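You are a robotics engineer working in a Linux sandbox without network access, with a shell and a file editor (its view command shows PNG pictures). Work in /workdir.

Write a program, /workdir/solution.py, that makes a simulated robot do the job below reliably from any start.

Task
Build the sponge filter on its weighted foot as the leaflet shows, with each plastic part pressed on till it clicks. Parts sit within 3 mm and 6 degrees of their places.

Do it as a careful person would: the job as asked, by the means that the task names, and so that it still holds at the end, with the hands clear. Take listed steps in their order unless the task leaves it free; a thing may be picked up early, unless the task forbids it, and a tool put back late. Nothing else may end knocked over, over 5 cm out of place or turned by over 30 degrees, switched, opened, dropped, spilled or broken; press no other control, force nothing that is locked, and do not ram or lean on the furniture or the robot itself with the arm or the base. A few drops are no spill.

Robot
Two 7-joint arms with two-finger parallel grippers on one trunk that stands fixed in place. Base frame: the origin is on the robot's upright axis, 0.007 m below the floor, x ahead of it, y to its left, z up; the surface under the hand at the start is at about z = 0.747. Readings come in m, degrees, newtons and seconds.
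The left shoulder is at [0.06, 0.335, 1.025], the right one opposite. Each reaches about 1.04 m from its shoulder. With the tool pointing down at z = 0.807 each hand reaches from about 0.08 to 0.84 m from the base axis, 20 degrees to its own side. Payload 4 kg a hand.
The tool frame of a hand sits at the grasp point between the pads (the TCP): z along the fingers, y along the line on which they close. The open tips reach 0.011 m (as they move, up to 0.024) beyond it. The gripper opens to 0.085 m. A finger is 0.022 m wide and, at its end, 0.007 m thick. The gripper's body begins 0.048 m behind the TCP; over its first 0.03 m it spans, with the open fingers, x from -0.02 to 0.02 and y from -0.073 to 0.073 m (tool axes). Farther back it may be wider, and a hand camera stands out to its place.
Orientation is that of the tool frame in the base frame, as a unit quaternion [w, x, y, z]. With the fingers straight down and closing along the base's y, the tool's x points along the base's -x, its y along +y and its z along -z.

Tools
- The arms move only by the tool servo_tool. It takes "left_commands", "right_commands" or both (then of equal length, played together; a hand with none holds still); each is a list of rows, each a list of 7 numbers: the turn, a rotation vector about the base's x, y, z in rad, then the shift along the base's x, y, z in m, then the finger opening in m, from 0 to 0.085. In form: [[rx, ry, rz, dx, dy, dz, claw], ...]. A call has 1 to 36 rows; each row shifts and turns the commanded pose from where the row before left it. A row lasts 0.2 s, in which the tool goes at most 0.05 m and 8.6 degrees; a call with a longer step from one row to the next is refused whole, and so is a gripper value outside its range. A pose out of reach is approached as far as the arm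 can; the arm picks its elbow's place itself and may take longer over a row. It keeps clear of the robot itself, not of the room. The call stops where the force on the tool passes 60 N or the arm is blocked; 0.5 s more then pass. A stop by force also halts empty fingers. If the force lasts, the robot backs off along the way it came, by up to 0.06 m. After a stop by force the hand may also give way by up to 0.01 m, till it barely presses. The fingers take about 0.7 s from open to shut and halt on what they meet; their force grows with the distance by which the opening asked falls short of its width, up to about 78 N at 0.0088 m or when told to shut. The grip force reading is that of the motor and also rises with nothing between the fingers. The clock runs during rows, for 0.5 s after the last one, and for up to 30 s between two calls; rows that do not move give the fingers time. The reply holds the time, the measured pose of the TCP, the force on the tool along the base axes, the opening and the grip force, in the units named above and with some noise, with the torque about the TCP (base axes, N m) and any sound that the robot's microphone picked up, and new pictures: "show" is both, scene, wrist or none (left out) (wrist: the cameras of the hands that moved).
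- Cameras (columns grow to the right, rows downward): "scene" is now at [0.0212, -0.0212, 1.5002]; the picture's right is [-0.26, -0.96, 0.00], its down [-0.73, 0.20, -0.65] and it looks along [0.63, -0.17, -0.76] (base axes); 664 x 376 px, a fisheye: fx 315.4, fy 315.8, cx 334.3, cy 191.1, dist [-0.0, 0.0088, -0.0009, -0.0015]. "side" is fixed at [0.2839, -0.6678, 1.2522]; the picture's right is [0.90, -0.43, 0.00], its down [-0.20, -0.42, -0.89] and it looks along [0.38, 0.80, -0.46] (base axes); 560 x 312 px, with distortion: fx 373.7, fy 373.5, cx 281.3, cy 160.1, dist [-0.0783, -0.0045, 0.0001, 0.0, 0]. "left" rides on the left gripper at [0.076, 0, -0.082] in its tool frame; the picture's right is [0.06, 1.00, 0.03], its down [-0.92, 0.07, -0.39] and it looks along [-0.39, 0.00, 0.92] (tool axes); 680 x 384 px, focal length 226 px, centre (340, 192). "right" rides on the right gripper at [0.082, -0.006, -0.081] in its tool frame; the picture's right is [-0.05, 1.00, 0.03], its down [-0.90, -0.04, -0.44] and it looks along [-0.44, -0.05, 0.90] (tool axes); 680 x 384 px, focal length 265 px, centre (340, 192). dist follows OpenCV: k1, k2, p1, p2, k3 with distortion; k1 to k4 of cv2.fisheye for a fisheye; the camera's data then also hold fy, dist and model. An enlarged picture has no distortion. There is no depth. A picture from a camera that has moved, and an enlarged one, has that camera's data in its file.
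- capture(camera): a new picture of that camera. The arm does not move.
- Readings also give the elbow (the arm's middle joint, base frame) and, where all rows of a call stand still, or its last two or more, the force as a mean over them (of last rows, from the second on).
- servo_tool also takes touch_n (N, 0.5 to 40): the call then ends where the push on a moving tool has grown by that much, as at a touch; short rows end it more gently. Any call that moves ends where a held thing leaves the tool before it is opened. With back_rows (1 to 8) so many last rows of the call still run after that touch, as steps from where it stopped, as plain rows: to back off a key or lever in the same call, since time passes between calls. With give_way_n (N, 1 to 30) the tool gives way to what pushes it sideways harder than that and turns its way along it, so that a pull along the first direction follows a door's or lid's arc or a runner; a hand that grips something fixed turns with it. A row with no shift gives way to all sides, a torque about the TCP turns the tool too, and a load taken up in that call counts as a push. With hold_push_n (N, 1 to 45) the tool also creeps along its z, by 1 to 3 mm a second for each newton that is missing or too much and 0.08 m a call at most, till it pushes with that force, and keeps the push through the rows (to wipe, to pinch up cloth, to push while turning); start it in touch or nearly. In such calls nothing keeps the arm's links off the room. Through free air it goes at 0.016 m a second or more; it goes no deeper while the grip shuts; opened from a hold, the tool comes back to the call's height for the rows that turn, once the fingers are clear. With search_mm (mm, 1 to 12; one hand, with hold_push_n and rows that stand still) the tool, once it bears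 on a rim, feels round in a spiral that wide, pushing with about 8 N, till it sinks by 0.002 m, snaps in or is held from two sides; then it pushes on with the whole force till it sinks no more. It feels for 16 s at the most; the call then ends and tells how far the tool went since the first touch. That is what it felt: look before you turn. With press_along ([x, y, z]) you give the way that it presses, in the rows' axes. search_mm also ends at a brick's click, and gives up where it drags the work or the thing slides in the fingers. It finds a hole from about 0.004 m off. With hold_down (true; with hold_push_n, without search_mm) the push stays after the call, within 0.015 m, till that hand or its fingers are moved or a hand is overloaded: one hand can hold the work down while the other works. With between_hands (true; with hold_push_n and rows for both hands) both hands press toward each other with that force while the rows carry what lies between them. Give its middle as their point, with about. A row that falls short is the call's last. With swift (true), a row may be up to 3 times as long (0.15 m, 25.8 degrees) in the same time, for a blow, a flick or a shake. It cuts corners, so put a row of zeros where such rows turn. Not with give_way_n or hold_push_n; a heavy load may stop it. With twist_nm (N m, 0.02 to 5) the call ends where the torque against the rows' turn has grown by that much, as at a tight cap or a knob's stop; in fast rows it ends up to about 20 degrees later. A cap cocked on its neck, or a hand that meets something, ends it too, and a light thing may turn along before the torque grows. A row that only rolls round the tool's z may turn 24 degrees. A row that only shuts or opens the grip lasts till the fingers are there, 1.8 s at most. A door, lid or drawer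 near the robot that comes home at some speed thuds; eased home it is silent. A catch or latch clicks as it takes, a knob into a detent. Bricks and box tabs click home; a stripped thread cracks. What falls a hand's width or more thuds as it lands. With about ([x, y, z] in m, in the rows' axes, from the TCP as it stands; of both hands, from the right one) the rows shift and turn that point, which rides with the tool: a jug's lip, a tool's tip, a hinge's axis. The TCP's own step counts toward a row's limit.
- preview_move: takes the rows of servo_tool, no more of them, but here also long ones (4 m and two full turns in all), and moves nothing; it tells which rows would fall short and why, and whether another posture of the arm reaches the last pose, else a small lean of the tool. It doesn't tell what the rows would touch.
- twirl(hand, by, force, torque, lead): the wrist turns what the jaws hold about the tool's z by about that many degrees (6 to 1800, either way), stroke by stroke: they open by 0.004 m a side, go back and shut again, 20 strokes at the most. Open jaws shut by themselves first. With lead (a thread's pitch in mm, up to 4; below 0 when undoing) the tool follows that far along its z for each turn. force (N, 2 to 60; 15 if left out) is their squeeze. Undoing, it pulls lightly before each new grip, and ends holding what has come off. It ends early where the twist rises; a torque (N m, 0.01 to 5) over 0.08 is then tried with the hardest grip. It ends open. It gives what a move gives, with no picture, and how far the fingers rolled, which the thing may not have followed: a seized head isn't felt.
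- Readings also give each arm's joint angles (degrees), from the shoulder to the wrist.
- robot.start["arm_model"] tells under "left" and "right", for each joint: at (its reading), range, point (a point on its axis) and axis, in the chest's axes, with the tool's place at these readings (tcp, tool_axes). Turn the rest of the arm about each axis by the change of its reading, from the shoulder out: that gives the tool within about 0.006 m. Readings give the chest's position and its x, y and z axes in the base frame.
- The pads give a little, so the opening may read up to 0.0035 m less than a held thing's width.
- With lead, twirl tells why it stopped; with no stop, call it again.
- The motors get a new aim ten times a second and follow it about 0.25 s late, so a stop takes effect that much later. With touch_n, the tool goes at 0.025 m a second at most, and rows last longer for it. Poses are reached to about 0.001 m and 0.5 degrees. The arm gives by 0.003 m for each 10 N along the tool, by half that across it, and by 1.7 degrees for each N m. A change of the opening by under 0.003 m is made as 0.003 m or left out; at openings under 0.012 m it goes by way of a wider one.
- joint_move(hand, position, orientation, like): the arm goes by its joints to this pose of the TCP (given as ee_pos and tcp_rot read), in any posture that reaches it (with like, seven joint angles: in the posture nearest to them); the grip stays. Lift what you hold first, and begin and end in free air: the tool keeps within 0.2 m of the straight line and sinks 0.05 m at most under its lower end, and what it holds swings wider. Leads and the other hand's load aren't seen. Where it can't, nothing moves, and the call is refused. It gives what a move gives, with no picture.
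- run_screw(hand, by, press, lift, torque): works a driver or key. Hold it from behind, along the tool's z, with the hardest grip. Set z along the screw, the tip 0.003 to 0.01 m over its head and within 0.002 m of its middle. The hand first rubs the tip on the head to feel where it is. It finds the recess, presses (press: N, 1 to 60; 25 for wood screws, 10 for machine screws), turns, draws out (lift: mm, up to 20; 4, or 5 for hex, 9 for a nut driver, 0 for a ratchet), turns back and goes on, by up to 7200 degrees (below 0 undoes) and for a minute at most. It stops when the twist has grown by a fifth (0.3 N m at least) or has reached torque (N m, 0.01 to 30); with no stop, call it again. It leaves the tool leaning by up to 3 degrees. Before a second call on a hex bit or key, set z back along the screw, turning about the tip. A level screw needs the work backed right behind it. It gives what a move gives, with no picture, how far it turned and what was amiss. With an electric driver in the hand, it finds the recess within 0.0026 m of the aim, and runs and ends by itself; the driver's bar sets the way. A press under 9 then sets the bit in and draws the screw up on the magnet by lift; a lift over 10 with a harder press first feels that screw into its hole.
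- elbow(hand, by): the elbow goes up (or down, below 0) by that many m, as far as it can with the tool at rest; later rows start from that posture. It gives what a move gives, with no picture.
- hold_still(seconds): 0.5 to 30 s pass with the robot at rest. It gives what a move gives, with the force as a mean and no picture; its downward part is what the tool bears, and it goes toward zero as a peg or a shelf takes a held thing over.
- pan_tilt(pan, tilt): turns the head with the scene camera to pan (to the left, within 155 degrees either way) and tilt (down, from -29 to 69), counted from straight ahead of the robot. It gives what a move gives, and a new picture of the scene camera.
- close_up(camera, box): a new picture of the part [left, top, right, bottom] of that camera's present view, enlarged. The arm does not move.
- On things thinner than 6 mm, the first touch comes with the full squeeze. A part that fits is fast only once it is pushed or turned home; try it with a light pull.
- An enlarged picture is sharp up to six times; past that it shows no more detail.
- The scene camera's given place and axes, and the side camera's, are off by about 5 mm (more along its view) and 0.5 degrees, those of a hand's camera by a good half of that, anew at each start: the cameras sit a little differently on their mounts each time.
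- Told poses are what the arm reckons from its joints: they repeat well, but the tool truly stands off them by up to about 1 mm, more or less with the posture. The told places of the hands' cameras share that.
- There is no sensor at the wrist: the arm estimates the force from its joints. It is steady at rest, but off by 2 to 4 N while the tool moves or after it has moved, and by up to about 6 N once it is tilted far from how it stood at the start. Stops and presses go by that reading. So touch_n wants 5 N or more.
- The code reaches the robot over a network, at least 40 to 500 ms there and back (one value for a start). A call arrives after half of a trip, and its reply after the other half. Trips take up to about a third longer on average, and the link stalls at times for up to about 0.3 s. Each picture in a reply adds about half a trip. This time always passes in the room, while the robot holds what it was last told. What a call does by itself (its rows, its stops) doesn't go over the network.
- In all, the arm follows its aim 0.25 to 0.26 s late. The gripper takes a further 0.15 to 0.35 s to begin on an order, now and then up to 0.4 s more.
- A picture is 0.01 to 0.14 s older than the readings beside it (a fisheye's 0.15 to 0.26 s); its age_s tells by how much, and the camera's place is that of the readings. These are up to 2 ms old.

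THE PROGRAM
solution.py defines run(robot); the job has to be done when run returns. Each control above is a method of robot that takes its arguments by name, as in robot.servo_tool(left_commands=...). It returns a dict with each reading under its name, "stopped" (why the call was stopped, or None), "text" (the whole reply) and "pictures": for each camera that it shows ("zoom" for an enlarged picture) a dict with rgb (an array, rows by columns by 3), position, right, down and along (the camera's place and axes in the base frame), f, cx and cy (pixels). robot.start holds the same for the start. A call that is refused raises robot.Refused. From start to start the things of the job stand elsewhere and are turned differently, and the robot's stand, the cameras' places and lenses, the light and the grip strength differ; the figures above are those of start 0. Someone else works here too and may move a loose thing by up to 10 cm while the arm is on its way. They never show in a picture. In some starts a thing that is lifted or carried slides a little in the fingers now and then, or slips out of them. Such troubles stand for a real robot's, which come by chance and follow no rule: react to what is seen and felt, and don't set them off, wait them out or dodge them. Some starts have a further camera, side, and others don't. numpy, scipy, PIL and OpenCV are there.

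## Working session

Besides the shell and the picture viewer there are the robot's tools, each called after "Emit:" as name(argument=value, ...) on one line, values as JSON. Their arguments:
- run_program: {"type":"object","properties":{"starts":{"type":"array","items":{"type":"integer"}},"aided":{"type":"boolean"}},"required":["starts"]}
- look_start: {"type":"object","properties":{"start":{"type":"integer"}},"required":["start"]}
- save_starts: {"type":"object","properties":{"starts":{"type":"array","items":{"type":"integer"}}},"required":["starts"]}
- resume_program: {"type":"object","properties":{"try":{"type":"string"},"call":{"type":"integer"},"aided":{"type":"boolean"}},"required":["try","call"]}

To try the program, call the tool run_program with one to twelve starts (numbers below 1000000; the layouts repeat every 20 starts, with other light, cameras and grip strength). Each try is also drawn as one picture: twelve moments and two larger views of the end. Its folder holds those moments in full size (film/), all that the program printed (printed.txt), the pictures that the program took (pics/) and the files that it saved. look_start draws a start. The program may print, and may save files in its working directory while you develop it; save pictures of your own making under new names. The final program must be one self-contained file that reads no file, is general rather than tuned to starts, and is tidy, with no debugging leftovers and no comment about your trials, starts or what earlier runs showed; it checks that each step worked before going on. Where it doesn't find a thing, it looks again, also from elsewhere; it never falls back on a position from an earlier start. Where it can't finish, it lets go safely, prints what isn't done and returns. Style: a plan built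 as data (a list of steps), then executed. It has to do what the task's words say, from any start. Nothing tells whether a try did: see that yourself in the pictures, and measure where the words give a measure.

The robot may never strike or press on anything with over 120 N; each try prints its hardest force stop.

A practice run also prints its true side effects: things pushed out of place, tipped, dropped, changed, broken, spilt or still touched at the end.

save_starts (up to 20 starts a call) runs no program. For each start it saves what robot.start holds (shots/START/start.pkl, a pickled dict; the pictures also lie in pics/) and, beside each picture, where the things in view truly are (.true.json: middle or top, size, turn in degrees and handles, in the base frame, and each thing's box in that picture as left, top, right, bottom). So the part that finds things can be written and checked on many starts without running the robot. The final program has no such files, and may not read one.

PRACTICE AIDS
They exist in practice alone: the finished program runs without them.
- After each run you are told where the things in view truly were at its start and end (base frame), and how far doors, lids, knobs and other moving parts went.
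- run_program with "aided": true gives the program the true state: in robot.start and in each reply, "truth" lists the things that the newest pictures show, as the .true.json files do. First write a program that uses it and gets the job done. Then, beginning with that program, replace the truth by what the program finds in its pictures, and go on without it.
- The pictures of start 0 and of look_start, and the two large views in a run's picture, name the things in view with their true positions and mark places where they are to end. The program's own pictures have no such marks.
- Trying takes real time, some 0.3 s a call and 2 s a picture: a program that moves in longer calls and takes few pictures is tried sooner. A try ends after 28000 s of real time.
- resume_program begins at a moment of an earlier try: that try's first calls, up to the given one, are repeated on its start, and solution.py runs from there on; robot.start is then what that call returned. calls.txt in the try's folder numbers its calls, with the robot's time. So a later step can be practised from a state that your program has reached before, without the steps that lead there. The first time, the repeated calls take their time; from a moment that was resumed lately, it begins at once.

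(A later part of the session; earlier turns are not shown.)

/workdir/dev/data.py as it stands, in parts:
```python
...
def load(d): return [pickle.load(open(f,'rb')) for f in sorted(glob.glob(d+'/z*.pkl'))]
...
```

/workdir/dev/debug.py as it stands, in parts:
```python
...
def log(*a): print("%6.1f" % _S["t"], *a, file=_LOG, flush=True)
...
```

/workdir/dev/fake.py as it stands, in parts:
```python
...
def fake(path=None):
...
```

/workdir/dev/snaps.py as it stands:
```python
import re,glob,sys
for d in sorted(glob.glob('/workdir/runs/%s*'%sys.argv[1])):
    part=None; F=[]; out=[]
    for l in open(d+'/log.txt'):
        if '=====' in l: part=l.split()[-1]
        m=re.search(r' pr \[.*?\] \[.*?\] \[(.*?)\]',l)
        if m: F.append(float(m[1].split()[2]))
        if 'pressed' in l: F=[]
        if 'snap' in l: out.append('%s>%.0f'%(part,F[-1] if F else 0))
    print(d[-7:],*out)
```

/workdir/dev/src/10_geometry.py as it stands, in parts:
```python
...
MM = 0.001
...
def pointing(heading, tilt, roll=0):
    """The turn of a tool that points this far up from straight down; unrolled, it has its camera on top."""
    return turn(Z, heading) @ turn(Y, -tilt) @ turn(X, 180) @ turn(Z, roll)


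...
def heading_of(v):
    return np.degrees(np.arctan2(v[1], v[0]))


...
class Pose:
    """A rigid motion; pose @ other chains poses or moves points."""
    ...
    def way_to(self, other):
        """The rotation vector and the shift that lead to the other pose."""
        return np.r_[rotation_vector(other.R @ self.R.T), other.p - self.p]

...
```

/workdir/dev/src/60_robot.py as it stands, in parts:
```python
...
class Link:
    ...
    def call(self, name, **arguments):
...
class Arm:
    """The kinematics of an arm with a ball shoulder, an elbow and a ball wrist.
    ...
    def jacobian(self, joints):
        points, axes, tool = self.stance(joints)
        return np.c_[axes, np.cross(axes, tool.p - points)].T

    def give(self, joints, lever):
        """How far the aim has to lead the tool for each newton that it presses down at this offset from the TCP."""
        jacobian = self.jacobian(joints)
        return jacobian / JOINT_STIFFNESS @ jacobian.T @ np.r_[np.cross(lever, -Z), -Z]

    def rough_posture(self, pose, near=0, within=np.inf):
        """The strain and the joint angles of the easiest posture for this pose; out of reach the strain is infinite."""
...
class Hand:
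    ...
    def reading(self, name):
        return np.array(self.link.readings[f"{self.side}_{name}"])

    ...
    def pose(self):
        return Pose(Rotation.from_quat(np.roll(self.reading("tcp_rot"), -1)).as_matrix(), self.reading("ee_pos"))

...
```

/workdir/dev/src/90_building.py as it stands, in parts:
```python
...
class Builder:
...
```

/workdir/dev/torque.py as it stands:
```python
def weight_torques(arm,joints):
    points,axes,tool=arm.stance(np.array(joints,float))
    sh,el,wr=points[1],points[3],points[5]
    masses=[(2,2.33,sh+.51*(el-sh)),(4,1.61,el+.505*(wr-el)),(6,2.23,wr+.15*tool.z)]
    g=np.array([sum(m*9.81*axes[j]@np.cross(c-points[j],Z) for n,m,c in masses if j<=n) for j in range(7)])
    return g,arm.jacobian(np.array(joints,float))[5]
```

Emit:
run_program(starts=[34,36,39,22,48,49,51,52,53,54], aided=true)

```text
start 34: the program ran to its end; ended at 1633 s after 1085 calls; force stops 0; side effects: none; picture: runs/040_start34/film.png
truly, at the start (base frame, m): weighted filter foot middle [0.587, -0.052, 0.751], turned 48.0 degrees; ceramic ring middle [0.699, 0.182, 0.756], turned 14.0 degrees; coarse sponge middle [0.758, 0.074, 0.76], turned -180.0 degrees; fine sponge middle [0.578, 0.188, 0.76], turned 150.0 degrees; air stone middle [0.677, -0.219, 0.761], turned -10.0 degrees; slotted core middle [0.693, -0.312, 0.796], turned 140.0 degrees; sponge cap middle [0.542, -0.173, 0.758], turned 171.0 degrees; lift tube middle [0.556, -0.294, 0.756], turned -17.0 degrees; outlet spout middle [0.615, -0.348, 0.758], turned 136.0 degrees; air inlet middle [0.659, -0.202, 0.754], turned 150.0 degrees; teal t-shirt middle [0.679, -0.547, 0.772], its own corners (two of the hem, then the upper outer ends) [[0.7, -0.609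, 0.738], [0.656, -0.555, 0.738], [0.696, -0.442, 0.738], [0.72, -0.525, 0.738]], the middle of its top edge [0.702, -0.533, 0.813], 17% lying open; tube board middle [0.615, -0.291, 0.745], turned -75.0 degrees; sponge board middle [0.642, 0.136, 0.741], turned -98.0 degrees
truly, at the end (base frame, m): weighted filter foot middle [0.586, -0.052, 0.751], turned 48.0 degrees; ceramic ring middle [0.586, -0.052, 0.763], turned 57.0 degrees; coarse sponge middle [0.587, -0.052, 0.791], turned 143.0 degrees; fine sponge middle [0.587, -0.052, 0.823], turned 153.0 degrees; air stone middle [0.587, -0.051, 0.85], turned 24.0 degrees; slotted core middle [0.586, -0.052, 0.803], turned 140.0 degrees; sponge cap middle [0.586, -0.052, 0.859], turned 174.0 degrees; lift tube middle [0.586, -0.052, 0.898], turned -153.0 degrees; outlet spout middle [0.59, -0.046, 0.936], turned 60.0 degrees; air inlet middle [0.586, -0.052, 0.961], turned -107.0 degrees; tube board middle [0.615, -0.292, 0.745], turned -75.0 degrees; teal t-shirt middle [0.679, -0.547, 0.772], its own corners (two of the hem, then the upper outer ends) [[0.7, -0.609, 0.738], [0.656, -0.555, 0.738], [0.696, -0.442, 0.738], [0.72, -0.525, 0.738]], the middle of its top edge [0.702, -0.533, 0.813], 17% lying open
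The slotted core is home.
The ceramic ring is home.
The coarse sponge is home.
The fine sponge is home.
The air stone is home.
The sponge cap is home.
The lift tube is home.
The outlet spout does not click; the part under it is turned over.
The lift tube is home.
The outlet spout is home.
The air inlet is home.
The sponge filter is built.

start 36: the program ran to its end; ended at 1283 s after 798 calls; force stops 0; side effects: none; picture: runs/040_start36/film.png
truly, at the start (base frame, m): weighted filter foot middle [0.624, 0.177, 0.744], turned -45.0 degrees; ceramic ring middle [0.59, 0.319, 0.749], turned 142.0 degrees; coarse sponge middle [0.735, 0.276, 0.753], turned 96.0 degrees; fine sponge middle [0.673, 0.451, 0.753], turned 143.0 degrees; air stone middle [0.743, 0.035, 0.754], turned 152.0 degrees; slotted core middle [0.805, -0.035, 0.789], turned -154.0 degrees; sponge cap middle [0.657, -0.003, 0.76], turned -167.0 degrees; lift tube middle [0.676, -0.088, 0.749], turned 65.0 degrees; outlet spout middle [0.616, -0.16, 0.742], turned 92.0 degrees; air inlet middle [0.67, -0.168, 0.747], turned 30.0 degrees; sponge board middle [0.633, 0.369, 0.735], turned -80.0 degrees; tube board middle [0.716, -0.052, 0.739], turned -61.0 degrees; teal t-shirt middle [0.828, -0.343, 0.765], its own corners (two of the hem, then the upper outer ends) [[0.863, -0.398, 0.732], [0.808, -0.356, 0.732], [0.821, -0.237, 0.732], [0.863, -0.312, 0.731]], the middle of its top edge [0.847, -0.324, 0.807], 17% lying open
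truly, at the end (base frame, m): weighted filter foot middle [0.624, 0.177, 0.744], turned -44.0 degrees; ceramic ring middle [0.624, 0.176, 0.756], turned 132.0 degrees; coarse sponge middle [0.624, 0.177, 0.784], turned 119.0 degrees; fine sponge middle [0.624, 0.177, 0.816], turned 95.0 degrees; air stone middle [0.625, 0.177, 0.843], turned 173.0 degrees; slotted core middle [0.624, 0.177, 0.796], turned -129.0 degrees; sponge cap middle [0.624, 0.177, 0.853], turned -168.0 degrees; lift tube middle [0.624, 0.177, 0.892], turned -116.0 degrees; outlet spout middle [0.62, 0.183, 0.93], turned 119.0 degrees; air inlet middle [0.624, 0.177, 0.955], turned -24.0 degrees; sponge board middle [0.633, 0.369, 0.735], turned -80.0 degrees
The slotted core is home.
The ceramic ring is home.
The coarse sponge is home.
The fine sponge is home.
The air stone is home.
The sponge cap is home.
The lift tube is home.
The outlet spout is home.
The air inlet is home.
The sponge filter is built.

start 39: the program ran to its end; ended at 1785 s after 1141 calls; force stops 0; side effects: none; picture: runs/040_start39/film.png
truly, at the start (base frame, m): weighted filter foot middle [0.65, 0.032, 0.756], turned -156.0 degrees; ceramic ring middle [0.561, 0.336, 0.761], turned -13.0 degrees; coarse sponge middle [0.643, 0.213, 0.769], turned 17.0 degrees; fine sponge middle [0.547, 0.236, 0.765], turned -115.0 degrees; air stone middle [0.535, -0.193, 0.757], turned -69.0 degrees; slotted core middle [0.718, -0.141, 0.801], turned 116.0 degrees; sponge cap middle [0.597, -0.062, 0.772], turned 165.0 degrees; lift tube middle [0.722, -0.104, 0.762], turned 95.0 degrees; outlet spout middle [0.617, -0.234, 0.754], turned -165.0 degrees; air inlet middle [0.658, -0.174, 0.759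], turned -29.0 degrees; tube board middle [0.639, -0.125, 0.751], turned -71.0 degrees; sponge board middle [0.649, 0.265, 0.747], turned -101.0 degrees; teal t-shirt middle [0.713, -0.423, 0.777], its own corners (two of the hem, then the upper outer ends) [[0.736, -0.484, 0.744], [0.691, -0.432, 0.744], [0.729, -0.318, 0.744], [0.754, -0.4, 0.743]], the middle of its top edge [0.736, -0.408, 0.819], 17% lying open
truly, at the end (base frame, m): weighted filter foot middle [0.653, 0.039, 0.756], turned -158.0 degrees; ceramic ring middle [0.653, 0.039, 0.768], turned 26.0 degrees; coarse sponge middle [0.653, 0.039, 0.796], turned 58.0 degrees; fine sponge middle [0.654, 0.038, 0.828], turned -127.0 degrees; air stone middle [0.654, 0.038, 0.856], turned -75.0 degrees; slotted core middle [0.653, 0.039, 0.809], turned 135.0 degrees; sponge cap middle [0.653, 0.039, 0.865], turned 151.0 degrees; lift tube middle [0.653, 0.039, 0.904], turned -147.0 degrees; outlet spout middle [0.516, 0.095, 0.762], turned -130.0 degrees; air inlet middle [0.659, -0.173, 0.759], turned 56.0 degrees; teal t-shirt middle [0.713, -0.423, 0.777], its own corners (two of the hem, then the upper outer ends) [[0.736, -0.484, 0.744], [0.691, -0.432, 0.744], [0.729, -0.318, 0.744], [0.754, -0.4, 0.743]], the middle of its top edge [0.736, -0.408, 0.819], 17% lying open
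The slotted core is home.
The ceramic ring is home.
The coarse sponge is home.
The fine sponge is home.
The air stone is home.
The sponge cap is home.
The lift tube is home.
The outlet spout does not click; the part under it is turned over.
Setback: the lift tube does not come off.
Setback: the lift tube does not come off.
Setback: the lift tube does not come off.
Setback: the lift tube does not come off.
Setback: the lift tube does not come off.
Setback: the lift tube does not come off.
Setback: the lift tube does not come off.
Setback: the lift tube does not come off.
Stopped, as the lift tube does not come off. Not done: lift tube, outlet spout, air inlet.

start 22: the program ran to its end; ended at 1619 s after 1059 calls; force stops 0; side effects: none; picture: runs/040_start22/film.png
truly, at the start (base frame, m): weighted filter foot middle [0.682, 0.106, 0.748], turned -105.0 degrees; ceramic ring middle [0.718, 0.389, 0.753], turned -169.0 degrees; coarse sponge middle [0.587, 0.288, 0.761], turned -103.0 degrees; fine sponge middle [0.735, 0.295, 0.757], turned 86.0 degrees; air stone middle [0.574, -0.112, 0.758], turned -45.0 degrees; slotted core middle [0.729, -0.07, 0.793], turned 116.0 degrees; sponge cap middle [0.673, -0.118, 0.764], turned -39.0 degrees; lift tube middle [0.77, 0.011, 0.752], turned -89.0 degrees; outlet spout middle [0.601, 0.021, 0.755], turned -90.0 degrees; air inlet middle [0.6, -0.069, 0.751], turned -157.0 degrees; sponge board middle [0.638, 0.361, 0.738], turned -96.0 degrees; tube board middle [0.672, -0.047, 0.742], turned -93.0 degrees
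truly, at the end (base frame, m): weighted filter foot middle [0.685, 0.113, 0.748], turned -103.0 degrees; ceramic ring middle [0.685, 0.114, 0.76], turned 152.0 degrees; coarse sponge middle [0.685, 0.114, 0.788], turned -112.0 degrees; fine sponge middle [0.686, 0.114, 0.82], turned 95.0 degrees; air stone middle [0.685, 0.114, 0.847], turned -63.0 degrees; slotted core middle [0.685, 0.113, 0.8], turned 145.0 degrees; sponge cap middle [0.685, 0.113, 0.856], turned -29.0 degrees; lift tube middle [0.685, 0.113, 0.895], turned 104.0 degrees; outlet spout middle [0.689, 0.119, 0.933], turned 60.0 degrees; air inlet middle [0.685, 0.113, 0.958], turned -140.0 degrees; sponge board middle [0.638, 0.361, 0.738], turned -96.0 degrees
The slotted core is home.
The ceramic ring is home.
The coarse sponge is home.
The fine sponge is home.
The air stone is home.
The sponge cap is home.
The lift tube is home.
The outlet spout does not click; the part under it is turned over.
The lift tube is home.
The outlet spout is home.
The air inlet is home.
The sponge filter is built.

start 48: the program ran to its end; ended at 1630 s after 1009 calls; force stops 0; side effects: none; picture: runs/040_start48/film.png
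truly, at the start (base frame, m): weighted filter foot middle [0.67, 0.053, 0.753], turned -139.0 degrees; ceramic ring middle [0.716, 0.225, 0.755], turned 56.0 degrees; coarse sponge middle [0.771, 0.339, 0.766], turned 177.0 degrees; fine sponge middle [0.607, 0.361, 0.762], turned 67.0 degrees; air stone middle [0.71, -0.198, 0.763], turned -108.0 degrees; slotted core middle [0.823, -0.151, 0.798], turned -42.0 degrees; sponge cap middle [0.633, -0.053, 0.76], turned 87.0 degrees; lift tube middle [0.741, -0.079, 0.758], turned -54.0 degrees; outlet spout middle [0.791, -0.213, 0.757], turned -33.0 degrees; air inlet middle [0.69, -0.168, 0.756], turned -33.0 degrees; sponge board middle [0.68, 0.32, 0.744], turned -91.0 degrees; tube board middle [0.743, -0.146, 0.748], turned -64.0 degrees; orange towel middle [0.71, 0.579, 0.76], its own corners [[0.617, 0.574, 0.74], [0.672, 0.491, 0.74], [0.744, 0.463, 0.742], [0.79, 0.666, 0.74]], 23% lying open; sponge filter leaflet middle [0.942, 0.159, 0.872], turned -83.0 degrees
truly, at the end (base frame, m): weighted filter foot middle [0.67, 0.053, 0.753], turned -139.0 degrees; ceramic ring middle [0.67, 0.052, 0.765], turned 89.0 degrees; coarse sponge middle [0.67, 0.052, 0.793], turned 119.0 degrees; fine sponge middle [0.669, 0.053, 0.825], turned 61.0 degrees; air stone middle [0.669, 0.053, 0.852], turned -104.0 degrees; slotted core middle [0.67, 0.053, 0.805], turned -5.0 degrees; sponge cap middle [0.67, 0.053, 0.861], turned 62.0 degrees; lift tube middle [0.67, 0.053, 0.9], turned 17.0 degrees; outlet spout middle [0.674, 0.059, 0.939], turned 60.0 degrees; air inlet middle [0.67, 0.053, 0.964], turned -127.0 degrees
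The slotted core is home.
The ceramic ring is home.
The coarse sponge is home.
The fine sponge is home.
The air stone is home.
The sponge cap is home.
The lift tube is home.
The outlet spout does not click; the part under it is turned over.
The lift tube is home.
The outlet spout is home.
The air inlet is home.
The sponge filter is built.

start 49: the program ran to its end; ended at 1255 s after 825 calls; force stops 0; side effects: none; picture: runs/040_start49/film.png
truly, at the start (base frame, m): weighted filter foot middle [0.612, 0.08, 0.756], turned 140.0 degrees; ceramic ring middle [0.759, 0.331, 0.761], turned 63.0 degrees; coarse sponge middle [0.724, 0.252, 0.769], turned 119.0 degrees; fine sponge middle [0.64, 0.359, 0.765], turned 30.0 degrees; air stone middle [0.715, -0.14, 0.766], turned 26.0 degrees; slotted core middle [0.684, -0.184, 0.801], turned 162.0 degrees; sponge cap middle [0.677, -0.056, 0.772], turned 115.0 degrees; lift tube middle [0.756, -0.115, 0.752], turned 19.0 degrees; outlet spout middle [0.541, -0.138, 0.763], turned -11.0 degrees; air inlet middle [0.538, -0.23, 0.759], turned -78.0 degrees; tube board middle [0.624, -0.143, 0.75], turned -78.0 degrees; sponge board middle [0.652, 0.305, 0.746], turned -121.0 degrees; teal t-shirt middle [0.725, -0.418, 0.777], its own corners (two of the hem, then the upper outer ends) [[0.751, -0.478, 0.743], [0.703, -0.428, 0.743], [0.735, -0.312, 0.743], [0.764, -0.393, 0.743]], the middle of its top edge [0.747, -0.402, 0.819], 17% lying open
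truly, at the end (base frame, m): weighted filter foot middle [0.613, 0.08, 0.756], turned 140.0 degrees; ceramic ring middle [0.613, 0.08, 0.768], turned 97.0 degrees; coarse sponge middle [0.613, 0.081, 0.796], turned 131.0 degrees; fine sponge middle [0.613, 0.08, 0.828], turned 6.0 degrees; air stone middle [0.613, 0.08, 0.855], turned 45.0 degrees; slotted core middle [0.613, 0.08, 0.808], turned 153.0 degrees; sponge cap middle [0.613, 0.08, 0.864], turned 89.0 degrees; lift tube middle [0.613, 0.08, 0.903], turned 130.0 degrees; outlet spout middle [0.609, 0.087, 0.941], turned 119.0 degrees; air inlet middle [0.613, 0.08, 0.966], turned -147.0 degrees; sponge board middle [0.652, 0.305, 0.746], turned -121.0 degrees
The slotted core is home.
The ceramic ring is home.
The coarse sponge is home.
The fine sponge is home.
The air stone is home.
The sponge cap is home.
The lift tube is home.
The outlet spout is home.
The air inlet is home.
The sponge filter is built.

start 51: the program ran to its end; ended at 1564 s after 793 calls; force stops 0; side effects: none; picture: runs/040_start51/film.png
truly, at the start (base frame, m): weighted filter foot middle [0.7, 0.037, 0.755], turned 158.0 degrees; ceramic ring middle [0.567, 0.151, 0.76], turned -55.0 degrees; coarse sponge middle [0.533, 0.249, 0.768], turned -67.0 degrees; fine sponge middle [0.66, 0.31, 0.763], turned 113.0 degrees; air stone middle [0.628, -0.198, 0.765], turned 0.0 degrees; slotted core middle [0.749, -0.269, 0.8], turned -77.0 degrees; sponge cap middle [0.794, -0.108, 0.762], turned 31.0 degrees; lift tube middle [0.752, -0.211, 0.76], turned -79.0 degrees; outlet spout middle [0.7, -0.307, 0.753], turned 40.0 degrees; air inlet middle [0.619, -0.124, 0.758], turned -114.0 degrees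; tube board middle [0.697, -0.204, 0.749], turned -99.0 degrees; teal t-shirt middle [0.806, -0.464, 0.776], its own corners (two of the hem, then the upper outer ends) [[0.837, -0.521, 0.742], [0.785, -0.476, 0.742], [0.806, -0.358, 0.742], [0.843, -0.436, 0.742]], the middle of its top edge [0.826, -0.446, 0.818], 17% lying open; sponge board middle [0.64, 0.211, 0.745], turned -69.0 degrees
truly, at the end (base frame, m): weighted filter foot middle [0.701, 0.037, 0.755], turned 158.0 degrees; ceramic ring middle [0.7, 0.036, 0.767], turned -43.0 degrees; coarse sponge middle [0.7, 0.037, 0.795], turned -75.0 degrees; fine sponge middle [0.701, 0.037, 0.827], turned -29.0 degrees; air stone middle [0.7, 0.037, 0.854], turned -6.0 degrees; slotted core middle [0.701, 0.037, 0.807], turned -33.0 degrees; sponge cap middle [0.701, 0.037, 0.863], turned 51.0 degrees; lift tube middle [0.701, 0.037, 0.902], turned 157.0 degrees; outlet spout middle [0.697, 0.043, 0.94], turned 120.0 degrees; air inlet middle [0.701, 0.037, 0.965], turned -119.0 degrees
The slotted core is home.
The ceramic ring is home.
The coarse sponge is home.
The fine sponge is home.
The air stone is home.
The sponge cap is home.
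The lift tube is home.
The outlet spout is home.
The air inlet is home.
The sponge filter is built.

start 52: the program ran to its end; ended at 1459 s after 804 calls; force stops 0; side effects: none; picture: runs/040_start52/film.png
truly, at the start (base frame, m): weighted filter foot middle [0.703, -0.028, 0.76], turned 144.0 degrees; ceramic ring middle [0.592, 0.147, 0.765], turned -155.0 degrees; coarse sponge middle [0.7, 0.07, 0.773], turned -71.0 degrees; fine sponge middle [0.589, 0.048, 0.769], turned -102.0 degrees; air stone middle [0.699, -0.312, 0.77], turned -76.0 degrees; slotted core middle [0.701, -0.376, 0.805], turned -60.0 degrees; sponge cap middle [0.566, -0.307, 0.776], turned 76.0 degrees; lift tube middle [0.623, -0.366, 0.766], turned -149.0 degrees; outlet spout middle [0.48, -0.263, 0.758], turned -45.0 degrees; air inlet middle [0.775, -0.28, 0.754], turned 119.0 degrees; tube board middle [0.651, -0.319, 0.755], turned -93.0 degrees; sponge board middle [0.665, 0.117, 0.751], turned -76.0 degrees; teal t-shirt middle [0.743, -0.595, 0.781], its own corners (two of the hem, then the upper outer ends) [[0.767, -0.656, 0.748], [0.72, -0.604, 0.748], [0.756, -0.49, 0.748], [0.783, -0.572, 0.747]], the middle of its top edge [0.765, -0.58, 0.823], 17% lying open
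truly, at the end (base frame, m): weighted filter foot middle [0.703, -0.028, 0.76], turned 144.0 degrees; ceramic ring middle [0.703, -0.028, 0.772], turned -89.0 degrees; coarse sponge middle [0.703, -0.028, 0.8], turned -65.0 degrees; fine sponge middle [0.704, -0.027, 0.832], turned -101.0 degrees; air stone middle [0.703, -0.028, 0.86], turned -60.0 degrees; slotted core middle [0.703, -0.028, 0.813], turned 16.0 degrees; sponge cap middle [0.703, -0.028, 0.869], turned 99.0 degrees; lift tube middle [0.703, -0.028, 0.908], turned -145.0 degrees; outlet spout middle [0.71, -0.031, 0.946], turned -31.0 degrees; air inlet middle [0.703, -0.028, 0.971], turned -143.0 degrees; tube board middle [0.651, -0.319, 0.755], turned -93.0 degrees
The slotted core is home.
The ceramic ring is home.
The coarse sponge is home.
The fine sponge is home.
The air stone is home.
The sponge cap is home.
The lift tube is home.
The outlet spout is home.
The air inlet is home.
The sponge filter is built.

start 53: the program ran to its end; ended at 2086 s after 1136 calls; force stops 0; side effects: none; picture: runs/040_start53/film.png
truly, at the start (base frame, m): weighted filter foot middle [0.65, -0.11, 0.748], turned 170.0 degrees; ceramic ring middle [0.562, 0.117, 0.753], turned 141.0 degrees; coarse sponge middle [0.674, 0.032, 0.761], turned 83.0 degrees; fine sponge middle [0.774, 0.162, 0.752], turned -4.0 degrees; air stone middle [0.703, -0.358, 0.758], turned -59.0 degrees; slotted core middle [0.674, -0.365, 0.793], turned 122.0 degrees; sponge cap middle [0.577, -0.329, 0.764], turned -103.0 degrees; lift tube middle [0.548, -0.374, 0.753], turned 49.0 degrees; outlet spout middle [0.526, -0.478, 0.746], turned -97.0 degrees; air inlet middle [0.714, -0.415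, 0.742], turned -18.0 degrees; sponge board middle [0.653, 0.076, 0.738], turned -102.0 degrees; teal t-shirt middle [0.676, -0.611, 0.769], its own corners (two of the hem, then the upper outer ends) [[0.695, -0.673, 0.735], [0.653, -0.619, 0.735], [0.696, -0.507, 0.735], [0.717, -0.591, 0.735]], the middle of its top edge [0.699, -0.598, 0.811], 17% lying open; tube board middle [0.607, -0.334, 0.742], turned -99.0 degrees; orange towel middle [0.769, 0.365, 0.755], its own corners [[0.677, 0.382, 0.735], [0.711, 0.289, 0.735], [0.774, 0.244, 0.737], [0.867, 0.431, 0.735]], 23% lying open; sponge filter leaflet middle [0.896, -0.125, 0.867], turned -94.0 degrees
truly, at the end (base frame, m): weighted filter foot middle [0.651, -0.109, 0.748], turned 169.0 degrees; ceramic ring middle [0.651, -0.109, 0.76], turned 125.0 degrees; coarse sponge middle [0.65, -0.109, 0.788], turned 62.0 degrees; fine sponge middle [0.65, -0.109, 0.82], turned 0.0 degrees; air stone middle [0.65, -0.108, 0.847], turned -55.0 degrees; slotted core middle [0.651, -0.109, 0.8], turned 122.0 degrees; sponge cap middle [0.651, -0.109, 0.856], turned -91.0 degrees; lift tube middle [0.651, -0.109, 0.895], turned -76.0 degrees; outlet spout middle [0.657, -0.105, 0.933], turned 32.0 degrees; air inlet middle [0.651, -0.109, 0.958], turned -154.0 degrees; tube board middle [0.607, -0.334, 0.742], turned -99.0 degrees
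The slotted core is home.
The ceramic ring is home.
The coarse sponge is home.
The fine sponge is home.
The air stone is home.
The sponge cap is home.
Setback: the lift tube is not in the fingers.
The lift tube is home.
The outlet spout does not click; the part under it is turned over.
The lift tube is home.
The outlet spout is home.
Setback: the air inlet is no longer where it was.
The air inlet is home.
The sponge filter is built.

start 54: the program ran to its end; ended at 1844 s after 1185 calls; force stops 0; side effects: none; picture: runs/040_start54/film.png
truly, at the start (base frame, m): weighted filter foot middle [0.587, -0.052, 0.751], turned 48.0 degrees; ceramic ring middle [0.699, 0.182, 0.756], turned 14.0 degrees; coarse sponge middle [0.758, 0.074, 0.76], turned -180.0 degrees; fine sponge middle [0.578, 0.188, 0.76], turned 150.0 degrees; air stone middle [0.677, -0.219, 0.761], turned -10.0 degrees; slotted core middle [0.693, -0.312, 0.796], turned 140.0 degrees; sponge cap middle [0.542, -0.173, 0.758], turned 171.0 degrees; lift tube middle [0.556, -0.294, 0.756], turned -17.0 degrees; outlet spout middle [0.615, -0.348, 0.758], turned 136.0 degrees; air inlet middle [0.659, -0.202, 0.754], turned 150.0 degrees; tube board middle [0.615, -0.291, 0.745], turned -75.0 degrees; sponge board middle [0.642, 0.136, 0.741], turned -98.0 degrees; teal t-shirt middle [0.679, -0.547, 0.772], its own corners (two of the hem, then the upper outer ends) [[0.7, -0.609, 0.738], [0.656, -0.555, 0.738], [0.696, -0.442, 0.738], [0.72, -0.525, 0.738]], the middle of its top edge [0.702, -0.533, 0.813], 17% lying open
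truly, at the end (base frame, m): weighted filter foot middle [0.587, -0.05, 0.751], turned 49.0 degrees; ceramic ring middle [0.586, -0.05, 0.763], turned 45.0 degrees; coarse sponge middle [0.587, -0.05, 0.791], turned 145.0 degrees; fine sponge middle [0.587, -0.05, 0.823], turned 180.0 degrees; air stone middle [0.588, -0.05, 0.85], turned -42.0 degrees; slotted core middle [0.587, -0.05, 0.803], turned 133.0 degrees; sponge cap middle [0.587, -0.05, 0.859], turned -179.0 degrees; lift tube middle [0.587, -0.05, 0.898], turned -139.0 degrees; outlet spout middle [0.591, -0.044, 0.936], turned 59.0 degrees; air inlet middle [0.587, -0.05, 0.961], turned -131.0 degrees; tube board middle [0.616, -0.291, 0.745], turned -74.0 degrees; teal t-shirt middle [0.679, -0.547, 0.772], its own corners (two of the hem, then the upper outer ends) [[0.7, -0.609, 0.738], [0.656, -0.555, 0.738], [0.696, -0.442, 0.738], [0.72, -0.525, 0.738]], the middle of its top edge [0.702, -0.533, 0.813], 17% lying open
The slotted core is home.
The ceramic ring is home.
The coarse sponge is home.
The fine sponge is home.
The air stone is home.
The sponge cap is home.
The lift tube is home.
The outlet spout does not click; the part under it is turned over.
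The lift tube is home.
The outlet spout is home.
The air inlet is home.
The sponge filter is built.
```

```bash
cd /workdir; cp -r dev/src dev/src_040; dev/L 040_start39 ' pr | follow True| map | pegs | measured |calib|again 0.[5-9]' | sed -n '/TURN OVER/,$p' | cut -c1-170 | head -42; python3 dev/snaps.py 040 2>&1 | tail -12; cat dev/torque.py | head -40
```

```text
1306.0 TURN OVER
1311.5 jm right [534. -49. 877.] [-9. 85. -31. 133. 42. -100. 47.] 
1311.5 GRASP lift tube left cost 2.2 w 20/34 in tool [-15.8 0. 7.1] pick tilt 80 roll -0 place tilt 100 hd -55 0.3s 91
1317.2 jm right [586. -7. 973.] [2. 54. -18. 127. 35. -82. 13.] 
1318.8 jm right [642. 23. 961.] [13. 55. -6. 115. 34. -79. -2.] 
1330.1 jm left [508. 244. 848.] [-34. 36. -40. 121. -2. 13. -46.] 
1332.0 jm left [554. 132. 866.] [-41. 59. -61. 121. -5. -7. -68.] 
1334.0 jm left [634. 139. 978.] [-49. 83. -82. 122. -4. -27. -92.] 
1335.4 jm left [642. 39. 965.] [-33. 85. -82. 119. -4. -40. -93.] 
1339.1 again 0.49 [0.2 -1.1 1.3] err[0.1 -0.2 1.4] tilt 179.4/180 d093
1348.2 ! servo_tool stopped in row 20 (right hand): the arm was blocked; the com heard None
1354.1 SETBACK the lift tube does not come off
1356.6 TURN OVER
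1361.2 jm right [534. -49. 877.] [-9. 85. -31. 133. 42. -100. 47.] 
1361.2 GRASP lift tube left cost 3.2 w 20/34 in tool [-15.8 0. 7.1] pick tilt 80 roll -0 place tilt 100 hd -55 0.3s 94
1365.5 jm left [559. 130. 1046.] [-53. 41. -77. 114. -16. 12. -68.] 
1367.2 jm left [524. 192. 966.] [-44. 28. -57. 115. -12. 22. -51.] 
1368.8 jm left [486. 286. 956.] [-36. 15. -38. 117. -8. 32. -34.] 
1371.3 jm left [360. 440. 1050.] [-19. -12. 1. 120. 0. 52. 0.] 
1377.3 jm right [586. -7. 973.] [2. 54. -18. 127. 35. -82. 13.] 
1378.8 jm right [642. 23. 961.] [13. 55. -6. 115. 34. -79. -2.] 
1390.1 jm left [509. 245. 849.] [-34. 36. -41. 121. -2. 13. -46.] 
1392.0 jm left [555. 132. 870.] [-41. 60. -61. 121. -4. -7. -68.] 
1394.1 jm left [634. 139. 978.] [-49. 83. -82. 122. -4. -27. -92.] 
1395.6 jm left [642. 39. 965.] [-33. 85. -82. 119. -4. -40. -93.] 
1399.2 again 0.49 [-0.1 -0.1 0.4] err[-0.3 0.2 0.5] tilt 179.8/180 d096
1408.3 ! servo_tool stopped in row 20 (right hand): the arm was blocked; the com heard None
1414.0 SETBACK the lift tube does not come off
1416.5 TURN OVER
1421.1 jm right [534. -49. 877.] [-9. 85. -31. 133. 42. -100. 47.] 
1421.1 GRASP lift tube left cost 6.2 w 20/34 in tool [-15.8 0. 7.1] pick tilt 80 roll -0 place tilt 100 hd -55 0.3s 97
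1425.4 jm left [559. 131. 1046.] [-53. 41. -77. 114. -15. 13. -69.] 
1427.9 jm left [487. 284. 959.] [-36. 14. -37. 117. -9. 33. -33.] 
1430.4 jm left [360. 440. 1050.] [-19. -12. 1. 120. 0. 52. 0.] 
1436.4 jm right [585. -7. 973.] [2. 54. -18. 127. 35. -82. 13.] 
1437.9 jm right [642. 23. 961.] [13. 55. -6. 115. 34. -79. -2.] 
1449.3 jm left [508. 245. 848.] [-34. 36. -40. 121. -2. 13. -46.] 
1451.1 jm left [554. 132. 867.] [-41. 59. -61. 121. -4. -7. -68.] 
1453.1 jm left [634. 139. 978.] [-49. 83. -82. 122. -4. -27. -92.] 
1454.6 jm left [642. 39. 965.] [-33. 85. -82. 119. -4. -40. -93.] 
1458.2 again 0.49 [-0.2 0.1 -0.1] err[-0.5 -0.4 0.2] tilt 179.6/180 d099
1467.4 ! servo_tool stopped in row 20 (right hand): the arm was blocked; the com heard None
start22 core>8 cap>27 tube>15 tube>14 spout>27 inlet>4
start34 core>8 cap>27 tube>26 tube>27 spout>10 inlet>11
start36 core>10 cap>10 tube>31 spout>17 inlet>0
start39 core>0 cap>14 tube>33
start48 core>9 cap>4 tube>12 tube>8 spout>23 inlet>3
start49 core>30 cap>9 tube>42 spout>31 inlet>9
start51 core>18 cap>26 tube>26 spout>26 inlet>-2
start52 core>12 cap>17 tube>34 spout>25 inlet>5
start53 core>1 cap>28 tube>10 tube>12 spout>37 inlet>-2
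start54 core>8 cap>16 tube>10 tube>10 spout>13 inlet>6
def weight_torques(arm,joints):
    points,axes,tool=arm.stance(np.array(joints,float))
    sh,el,wr=points[1],points[3],points[5]
    masses=[(2,2.33,sh+.51*(el-sh)),(4,1.61,el+.505*(wr-el)),(6,2.23,wr+.15*tool.z)]
    g=np.array([sum(m*9.81*axes[j]@np.cross(c-points[j],Z) for n,m,c in masses if j<=n) for j in range(7)])
    return g,arm.jacobian(np.array(joints,float))[5]
```

```bash
cd /workdir; awk '$2>1338 && $2<1356' runs/040_start39/calls.txt; cat dev/probe.py; dev/L 040_start39 'zzz' | grep -E "check gap" | cut -c1-100; dev/L 040_start39 'zzz' | sed -n '/===== lift/,/===== outl/p' | grep " pr " | tail -12 | cut -c1-120
```

```text
887 1339.1 s servo_tool
888 1339.1 s capture
889 1339.2 s close_up
890 1340.1 s servo_tool
891 1342.2 s servo_tool
892 1343.2 s servo_tool
893 1348.2 s servo_tool
894 1349.6 s servo_tool
895 1351.1 s servo_tool
896 1352.9 s servo_tool
897 1354.1 s servo_tool
898 1355.5 s servo_tool
"""usage: probe.py START scene.pkl FIRST_STEP_INDEX [extra.py]  -> solution.py for resume_program"""
import pickle,glob,sys,numpy as np
st=pickle.load(open('/workdir/shots/%s/start.pkl'%sys.argv[1],'rb'))
def plain(o):
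    if isinstance(o,dict): return {k:plain(v) for k,v in o.items() if k!='rgb'}
    if isinstance(o,(list,tuple,np.ndarray)): return [plain(v) for v in o]
    return o.item() if hasattr(o,'item') else o
keep=plain({k:st[k] for k in st if k in ('arm_model','chest axes','chest position','pictures') or k.endswith(('ee_pos','tcp_rot'))})
sc=pickle.load(open(sys.argv[2],'rb'))[0]
s="\n\n\n".join(open(f).read().strip("\n") for f in sorted(glob.glob('/workdir/dev/src/*.py')))+"\n"
s=s.replace("build_plan(RINGS), 0\n","build_plan(RINGS), %s\n"%sys.argv[3])
s+=open('/workdir/dev/debug.py').read()+"\nKEEP=%r\nSC=%r\n"%(keep,plain({k:sc[k] for k in('level','foot','leaflet','built')}))+'''
_bi = Builder.__init__
def _bi2(s, robot):
    now = dict(robot.start); robot.start.update(KEEP); _bi(s, robot); s.link.readings.update(now)
    for h in s.hands: h.opening = round(float(h.reading("finger_gap")), 3)
Builder.__init__ = _bi2
def _begin(s):
    sc = s.scene; sc.level, sc.foot, sc.leaflet = SC["level"], Pose(*SC["foot"]), Pose(*SC["leaflet"])
    sc.built = {PARTS[k]: Pose(*v) for k, v in SC["built"].items()}; sc.fast = [t for t in sc.built if t not in RINGS and t is not STONE]
    for h in s.hands: h.grip(WIDE_OPEN); h.calibrate()
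    return RINGS
Surveyor.begin = _begin
'''
if len(sys.argv)>4: s+=open(sys.argv[4]).read()
compile(s,'s','exec'); open('/workdir/solution.py','w').write(s)
 115.5 check gap 21.6 of 21.6 asked 14.6 F 70
 256.7 check gap 55.2 of 57.0 asked 50.0 F 43
 393.3 check gap 54.0 of 57.0 asked 53.7 F 1
 591.0 check gap 54.4 of 57.0 asked 53.7 F 1
 744.5 check gap 11.5 of 12.0 asked 5.0 F 31
 865.3 check gap 26.5 of 30.0 asked 26.4 F 2
 996.3 check gap 19.5 of 20.0 asked 13.0 F 72
1128.2 check gap 41.2 of 41.6 asked 34.6 F 70
1292.4 check gap 26.9 of 27.0 asked 20.0 F 69
1046.0 pr [0. -0.1 -2.1] [0. -0.1 0.2] [-3.3 -1.7 2.4] 0.0191 71.7
1046.7 pr [-0.1 -0.1 -4.] [0. -0.1 0.2] [-3. -0.2 3.7] 0.0191 71.9
1047.5 pr [0.2 0. -4.] [-0.1 0. 0.1] [-4.4 -2.4 8.2] 0.0191 71.9
1048.2 pr [0.3 0. -4.] [-0.1 0.3 0.] [-3.3 -2.5 10.1] 0.0191 71.8
1049.2 pr [0.2 0.1 -4.] [-0.1 0.3 0.] [-3.4 -2.6 10.3] 0.0191 71.6
1049.9 pr [-0.1 0. -4.2] [0. -0.1 -0.2] [-3.9 -3.2 15.4] 0.0191 71.7
1050.7 pr [0. 0. -4.2] [0. -0.1 0.] [-3.3 -2. 19.2] 0.0191 72.2
1051.5 pr [0. -0.1 -4.3] [0.2 0.1 -0.1] [-2.4 -2.9 24.2] 0.0191 72.5
1052.2 pr [0. -0.1 -4.4] [0.2 -0.1 -0.] [-3.8 -3.9 29.] 0.0191 71.7
1053.0 pr [-0.1 0.1 -4.4] [0. -0.1 -0.2] [-3.6 -3.4 32.8] 0.0191 71.6
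1053.7 pr [0.1 -0.4 -5.1] [0. -0.1 0.] [-3.4 -4.9 36.] 0.0191 71.5
1054.9 pr [0.1 -0.5 -5.] [0. -0.1 0.4] [-3.2 -1.1 4.2] 0.0191 72.0
```

```bash
cd /workdir; cat > dev/x1.py <<'E'
def run(robot):
    b = Builder(robot); L, R = b.hands; L.opening = R.opening = 0
    point = R.pose @ (0.012 * Z); l0, r0 = L.pose, R.pose
    def say(tag): print(tag, l0.way_to(L.pose)[3:] / MM, np.degrees(l0.way_to(L.pose)[:3]), L.reading("contact_force"), "|", r0.way_to(R.pose)[3:] / MM, R.reading("contact_force"), L.reading("finger_gap"), R.reading("finger_gap"))
    say(0)
    gl, gr = (np.r_[h.arm.give(h.joints, point - h.pose.p), 0] for h in (L, R)); print(gl * 1000, gr * 1000)
    for k in range(8):
        r = b.link.call("servo_tool", left_commands=[-gl * 4] * 2, right_commands=[gr * 2.8] * 2); say(8 * k + 8)
        if r["stopped"] or r.get("heard"): print(r["stopped"], r.get("heard")); break
E
python3 dev/probe.py 39 runs/040_start39/d091_scene.pkl 6 dev/x1.py; cat > dev/e11.py <<'E'
exec(open('/workdir/dev/fake.py').read()); exec(open('/workdir/dev/torque.py').read())
r,b,part=fake(); g,J=weight_torques(b.hands[0].arm,[-33,90,-82,119,-4,-42,-93]); print(g,J*100)
E
python3 dev/e11.py
```

```text
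[  0.  -16.9 -11.4   0.5   2.2   0.1  -0. ] [ -0.  -33.8 -57.1   1.2  20.4   0.6   0. ]
```

Emit:
resume_program(try="040_start39", call=892, aided=true)

```text
start 39: the program ran to its end; ended at 1348 s after 8 calls; force stops 0; side effects: sf lid is still touched; sf tube is still touched; picture: runs/041_start39/film.png
truly, at the start (base frame, m): weighted filter foot middle [0.65, 0.032, 0.756], turned -156.0 degrees; ceramic ring middle [0.561, 0.336, 0.761], turned -13.0 degrees; coarse sponge middle [0.643, 0.213, 0.769], turned 17.0 degrees; fine sponge middle [0.547, 0.236, 0.765], turned -115.0 degrees; air stone middle [0.535, -0.193, 0.757], turned -69.0 degrees; slotted core middle [0.718, -0.141, 0.801], turned 116.0 degrees; sponge cap middle [0.597, -0.062, 0.772], turned 165.0 degrees; lift tube middle [0.722, -0.104, 0.762], turned 95.0 degrees; outlet spout middle [0.617, -0.234, 0.754], turned -165.0 degrees; air inlet middle [0.658, -0.174, 0.759], turned -29.0 degrees; tube board middle [0.639, -0.125, 0.751], turned -71.0 degrees; sponge board middle [0.649, 0.265, 0.747], turned -101.0 degrees; teal t-shirt middle [0.713, -0.423, 0.777], its own corners (two of the hem, then the upper outer ends) [[0.736, -0.484, 0.744], [0.691, -0.432, 0.744], [0.729, -0.318, 0.744], [0.754, -0.4, 0.743]], the middle of its top edge [0.736, -0.408, 0.819], 17% lying open
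truly, at the end (base frame, m): weighted filter foot middle [0.649, 0.032, 0.757], turned -157.0 degrees; ceramic ring middle [0.648, 0.032, 0.769], turned 27.0 degrees; coarse sponge middle [0.649, 0.032, 0.797], turned 78.0 degrees; fine sponge middle [0.65, 0.032, 0.829], turned -122.0 degrees; air stone middle [0.649, 0.032, 0.857], turned -69.0 degrees; slotted core middle [0.649, 0.032, 0.81], turned 142.0 degrees; sponge cap middle [0.649, 0.032, 0.866], turned 155.0 degrees; lift tube middle [0.65, 0.031, 0.905], turned -143.0 degrees; outlet spout middle [0.515, 0.095, 0.762], turned -130.0 degrees; air inlet middle [0.659, -0.173, 0.759], turned 56.0 degrees; tube board middle [0.639, -0.125, 0.751], turned -71.0 degrees; sponge board middle [0.649, 0.265, 0.747], turned -101.0 degrees; sponge filter leaflet middle [0.922, 0.036, 0.875], turned -89.0 degrees
0 [0. 0. 0.] [0. 0. 0.] [-1.1  0.8  1.4] | [0. 0. 0.] [-3.3  0.3  2.7] 0.0195 0.0288
[-0.1  1.   0.1 -0.1 -0.  -0.4  0. ] [-0.8  1.5 -0.  -0.2 -0.1 -0.9  0. ]
8 [0.4 0.1 0.1] [-0.   0.  -0.1] [-2.9  1.5 -4.9] | [0.5 0.1 0. ] [-2.  -0.8  8.8] 0.0195 0.0288
16 [0.8 0.  0.1] [ 0.1 -0.1 -0.2] [ -3.7   1.  -13.1] | [ 1.2 -0.2 -0.1] [-1.2 -1.1 14.8] 0.0195 0.0288
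24 [1.  0.2 0.3] [ 0.6 -0.2 -0.2] [ -4.   -0.4 -18.5] | [ 1.7  0.3 -0.1] [ 0.  -0.7 19.6] 0.0195 0.0288
32 [0.8 0.2 0.3] [ 0.7 -0.6  0. ] [ -4.9  -0.4 -23.3] | [ 1.6  0.4 -0.1] [ 0.9 -1.7 27.3] 0.0195 0.0288
40 [1.1 0.4 0.3] [ 0.8 -0.5 -0.2] [ -4.3  -0.5 -27.3] | [ 1.8  0.6 -0.1] [-0.1 -2.3 31.8] 0.0195 0.0288
48 [1.4 1.  0.1] [ 0.6 -0.2 -0.1] [ -6.5   1.8 -28.4] | [ 2.   1.2 -0.1] [-0.2 -1.6 36.6] 0.0195 0.0288
56 [1.3 1.3 0. ] [ 0.5 -0.1  0.1] [ -6.1   0.2 -28.5] | [ 1.9  1.4 -0.2] [-1.2 -1.2 42.9] 0.0195 0.0288
64 [2.1 1.5 1.3] [ 0.5 -0.1  0.3] [-3.7 -1.   1.5] | [2.5 1.4 0.4] [-2.1 -1.1  2.9] 0.0195 0.0288
stopped in row 2 (right hand): the arm was blocked; the commanded pose is now the measured one None
```

```bash
cd /workdir; cat > dev/e11.py <<'E'
exec(open('/workdir/dev/fake.py').read()); exec(open('/workdir/dev/torque.py').read())
import json,re
r,b,part=fake(); LIM=np.array([35.5]*4+[8.3]*3)
def lift(arm,j):
    g,J=weight_torques(arm,j); F=(LIM-g*np.sign(J))/(abs(J)+1e-6); return F.min(),F.argmin()+1
for run in sorted(glob.glob('runs/040_*')+glob.glob('runs/034_*')):
    L=open(run+'/log.txt').read()
    if 'TURN OVER' in L:
        L=L.split('TURN OVER')[1].split('again')[0]; m=re.findall(r'jm (\w+) \[(.*?)\] \[(.*?)\]',L)[-1]
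        arm=b.hands[m[0]=='right'].arm; j=np.array(m[2].split(),float)
        for _ in range(6): j=j+np.degrees(np.linalg.lstsq(arm.jacobian(j),np.r_[0,0,0,0,0,-.01],rcond=.01)[0])
        print(run[5:],j.round(),'%.0f J%d'%lift(arm,j))
Arm.SWIVELS=np.array([0.])
for s in range(20):
    T=json.load(open(glob.glob('shots/%d/pics/*scene.true.json'%s)[0])); T=T if isinstance(T,list) else T['things']
    f=[t for t in T if 'foot' in t['name']]
    if not f: continue
    p=np.array(f[0]['centre'])+.155*Z; out=[]
    for h in b.hands:
        for sw in range(-150,151,10):
            h.arm.swivel=sw
            for hd in range(-100,101,5):
                R=pointing(hd,85); st,j=h.arm.rough_posture(Pose(R,p-R@(.008*Z)))
                if j is not None: out.append((*lift(h.arm,j),h.side,sw*h.outward,round((hd-heading_of(p-h.arm.shoulder))*h.outward),j.round()))
    print(s,p.round(2)[:2]*100,*['%.0f J%d %s sw %d hd %d %s'%max((o for o in out if lo<=o[3]<=hi),key=first) for lo,hi in((0,95),(95,150))])
E
OMP_NUM_THREADS=1 python3 dev/e11.py
```

```text
034_start25 [-41.  99. -81. 114.  -2. -30. -80.] 41 J3
034_start29 [-41.  94. -77. 125.   5. -40. -90.] 32 J5
034_start34 [-36.  96. -74. 130.   8. -48. -91.] 26 J5
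034_start35 [-31.  96. -79. 109.   5. -33. -91.] 39 J5
034_start37 [-29.  94. -77. 123.   5. -49. -92.] 26 J5
034_start38 [-41.  98. -85. 102. -15. -16. -68.] 38 J3
034_start50 [-35.  94. -80. 111.   2. -33. -90.] 40 J5
040_start22 [-43.  95. -78. 113.   4. -25. -89.] 40 J3
040_start34 [-36.  96. -75. 130.   7. -49. -91.] 25 J5
040_start39 [-33.  94. -78. 118.   4. -41. -91.] 31 J5
040_start48 [-36.  95. -78. 115.   4. -35. -91.] 36 J5
040_start53 [-44.  95. -77. 119.   5. -31. -89.] 42 J5
040_start54 [-36.  96. -75. 131.   7. -51. -92.] 24 J5
0 [70.  2.] 39 J5 left sw 70 hd -19 [-28.  85. -68. 110.  24. -39.  60.] 41 J5 left sw 100 hd -19 [-32. 105. -90. 110.  -3. -33. 106.]
1 [64. 11.] 42 J3 left sw 90 hd -29 [-49. 100. -80. 118.  11. -21.  91.] 45 J5 left sw 100 hd -24 [-48. 108. -86. 122.  -2. -31. 110.]
2 [68. 11.] 41 J3 left sw 70 hd -55 [-40.  87. -68.  83. -28.  36. 120.] 44 J3 left sw 110 hd -50 [ -44.  110. -100.   90.   46.   31.   63.]
3 [64.  5.] 42 J3 left sw 90 hd -24 [-39.  99. -81. 118.   9. -30.  91.] 43 J3 left sw 100 hd -24 [-40. 106. -88. 118.  -5. -29. 110.]
4 [ 74. -23.] 41 J5 right sw 70 hd -21 [-49.  85. -67. 113.  27. -38.  59.] 42 J3 right sw 100 hd -21 [-53. 106. -89. 113.  -3. -31. 108.]
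5 [68. -9.] 41 J3 right sw 90 hd -23 [-42. 100. -80. 115.  11. -30.  90.] 43 J6 right sw 110 hd -48 [ -43.  110. -100.   91.   50.   29.   60.]
6 [ 72. -21.] 41 J3 right sw 70 hd -54 [-48.  86. -69.  82. -28.  36. 119.] 43 J3 right sw 110 hd -49 [ -52.  109. -101.   88.   47.   31.   62.]
7 [70. 17.] 40 J3 left sw 80 hd -25 [-49.  92. -74. 114.  23. -28.  70.] 43 J3 left sw 110 hd -50 [ -50.  109. -101.   89.   46.   32.   62.]
8 [67.  5.] 40 J3 left sw 80 hd -25 [-38.  92. -74. 112.  24. -27.  70.] 43 J3 left sw 110 hd -50 [ -38.  109. -101.   88.   45.   32.   64.]
9 [61.  8.] 44 J3 left sw 90 hd -25 [-45.  99. -80. 124.   9. -29.  93.] 46 J3 left sw 100 hd -25 [-46. 107. -86. 124.  -6. -29. 112.]
10 [69. -5.] 41 J6 right sw 70 hd -21 [-32.  85. -67. 111.  27. -37.  58.] 41 J3 right sw 100 hd -21 [-36. 105. -89. 111.  -3. -31. 108.]
11 [70.  4.] 41 J6 left sw 70 hd -20 [-30.  85. -67. 110.  26. -38.  58.] 41 J3 left sw 100 hd -20 [-34. 105. -89. 110.  -2. -31. 107.]
12 [70. -3.] 41 J2 right sw 70 hd -19 [-29.  85. -68. 109.  25. -38.  59.] 41 J3 right sw 100 hd -19 [-33. 105. -90. 109.  -3. -32. 107.]
13 [ 65. -11.] 43 J3 right sw 90 hd -24 [-47. 100. -80. 120.  11. -30.  91.] 44 J3 right sw 100 hd -24 [-48. 107. -86. 120.  -4. -29. 110.]
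14 [59. -5.] 44 J3 right sw 90 hd -27 [-44. 100. -79. 124.  10. -27.  93.] 46 J3 right sw 100 hd -27 [-45. 107. -86. 124.  -8. -26. 115.]
15 [70. -2.] 39 J3 left sw 80 hd -21 [-26.  93. -75. 104.  21. -31.  70.] 41 J5 right sw 100 hd -19 [-33. 106. -88. 109.   1. -33. 105.]
16 [62. 18.] 45 J3 left sw 90 hd -29 [-59. 101. -78. 124.  11. -21.  93.] 45 J3 left sw 100 hd -49 [-59. 106. -89. 104.  37.  22.  69.]
17 [62.  1.] 42 J3 left sw 90 hd -25 [-36.  99. -80. 118.  10. -28.  91.] 44 J6 left sw 110 hd -50 [ -36.  110. -100.   93.   49.   31.   60.]
18 [ 74. -11.] 39 J3 right sw 80 hd -22 [-39.  91. -75. 107.  20. -29.  71.] 40 J5 right sw 110 hd -17 [-38. 112. -97. 110.  -9. -37. 120.]
19 [65.  3.] 41 J3 left sw 80 hd -23 [-35.  92. -74. 116.  21. -33.  73.] 42 J3 left sw 100 hd -23 [-37. 106. -88. 116.  -4. -30. 109.]
```

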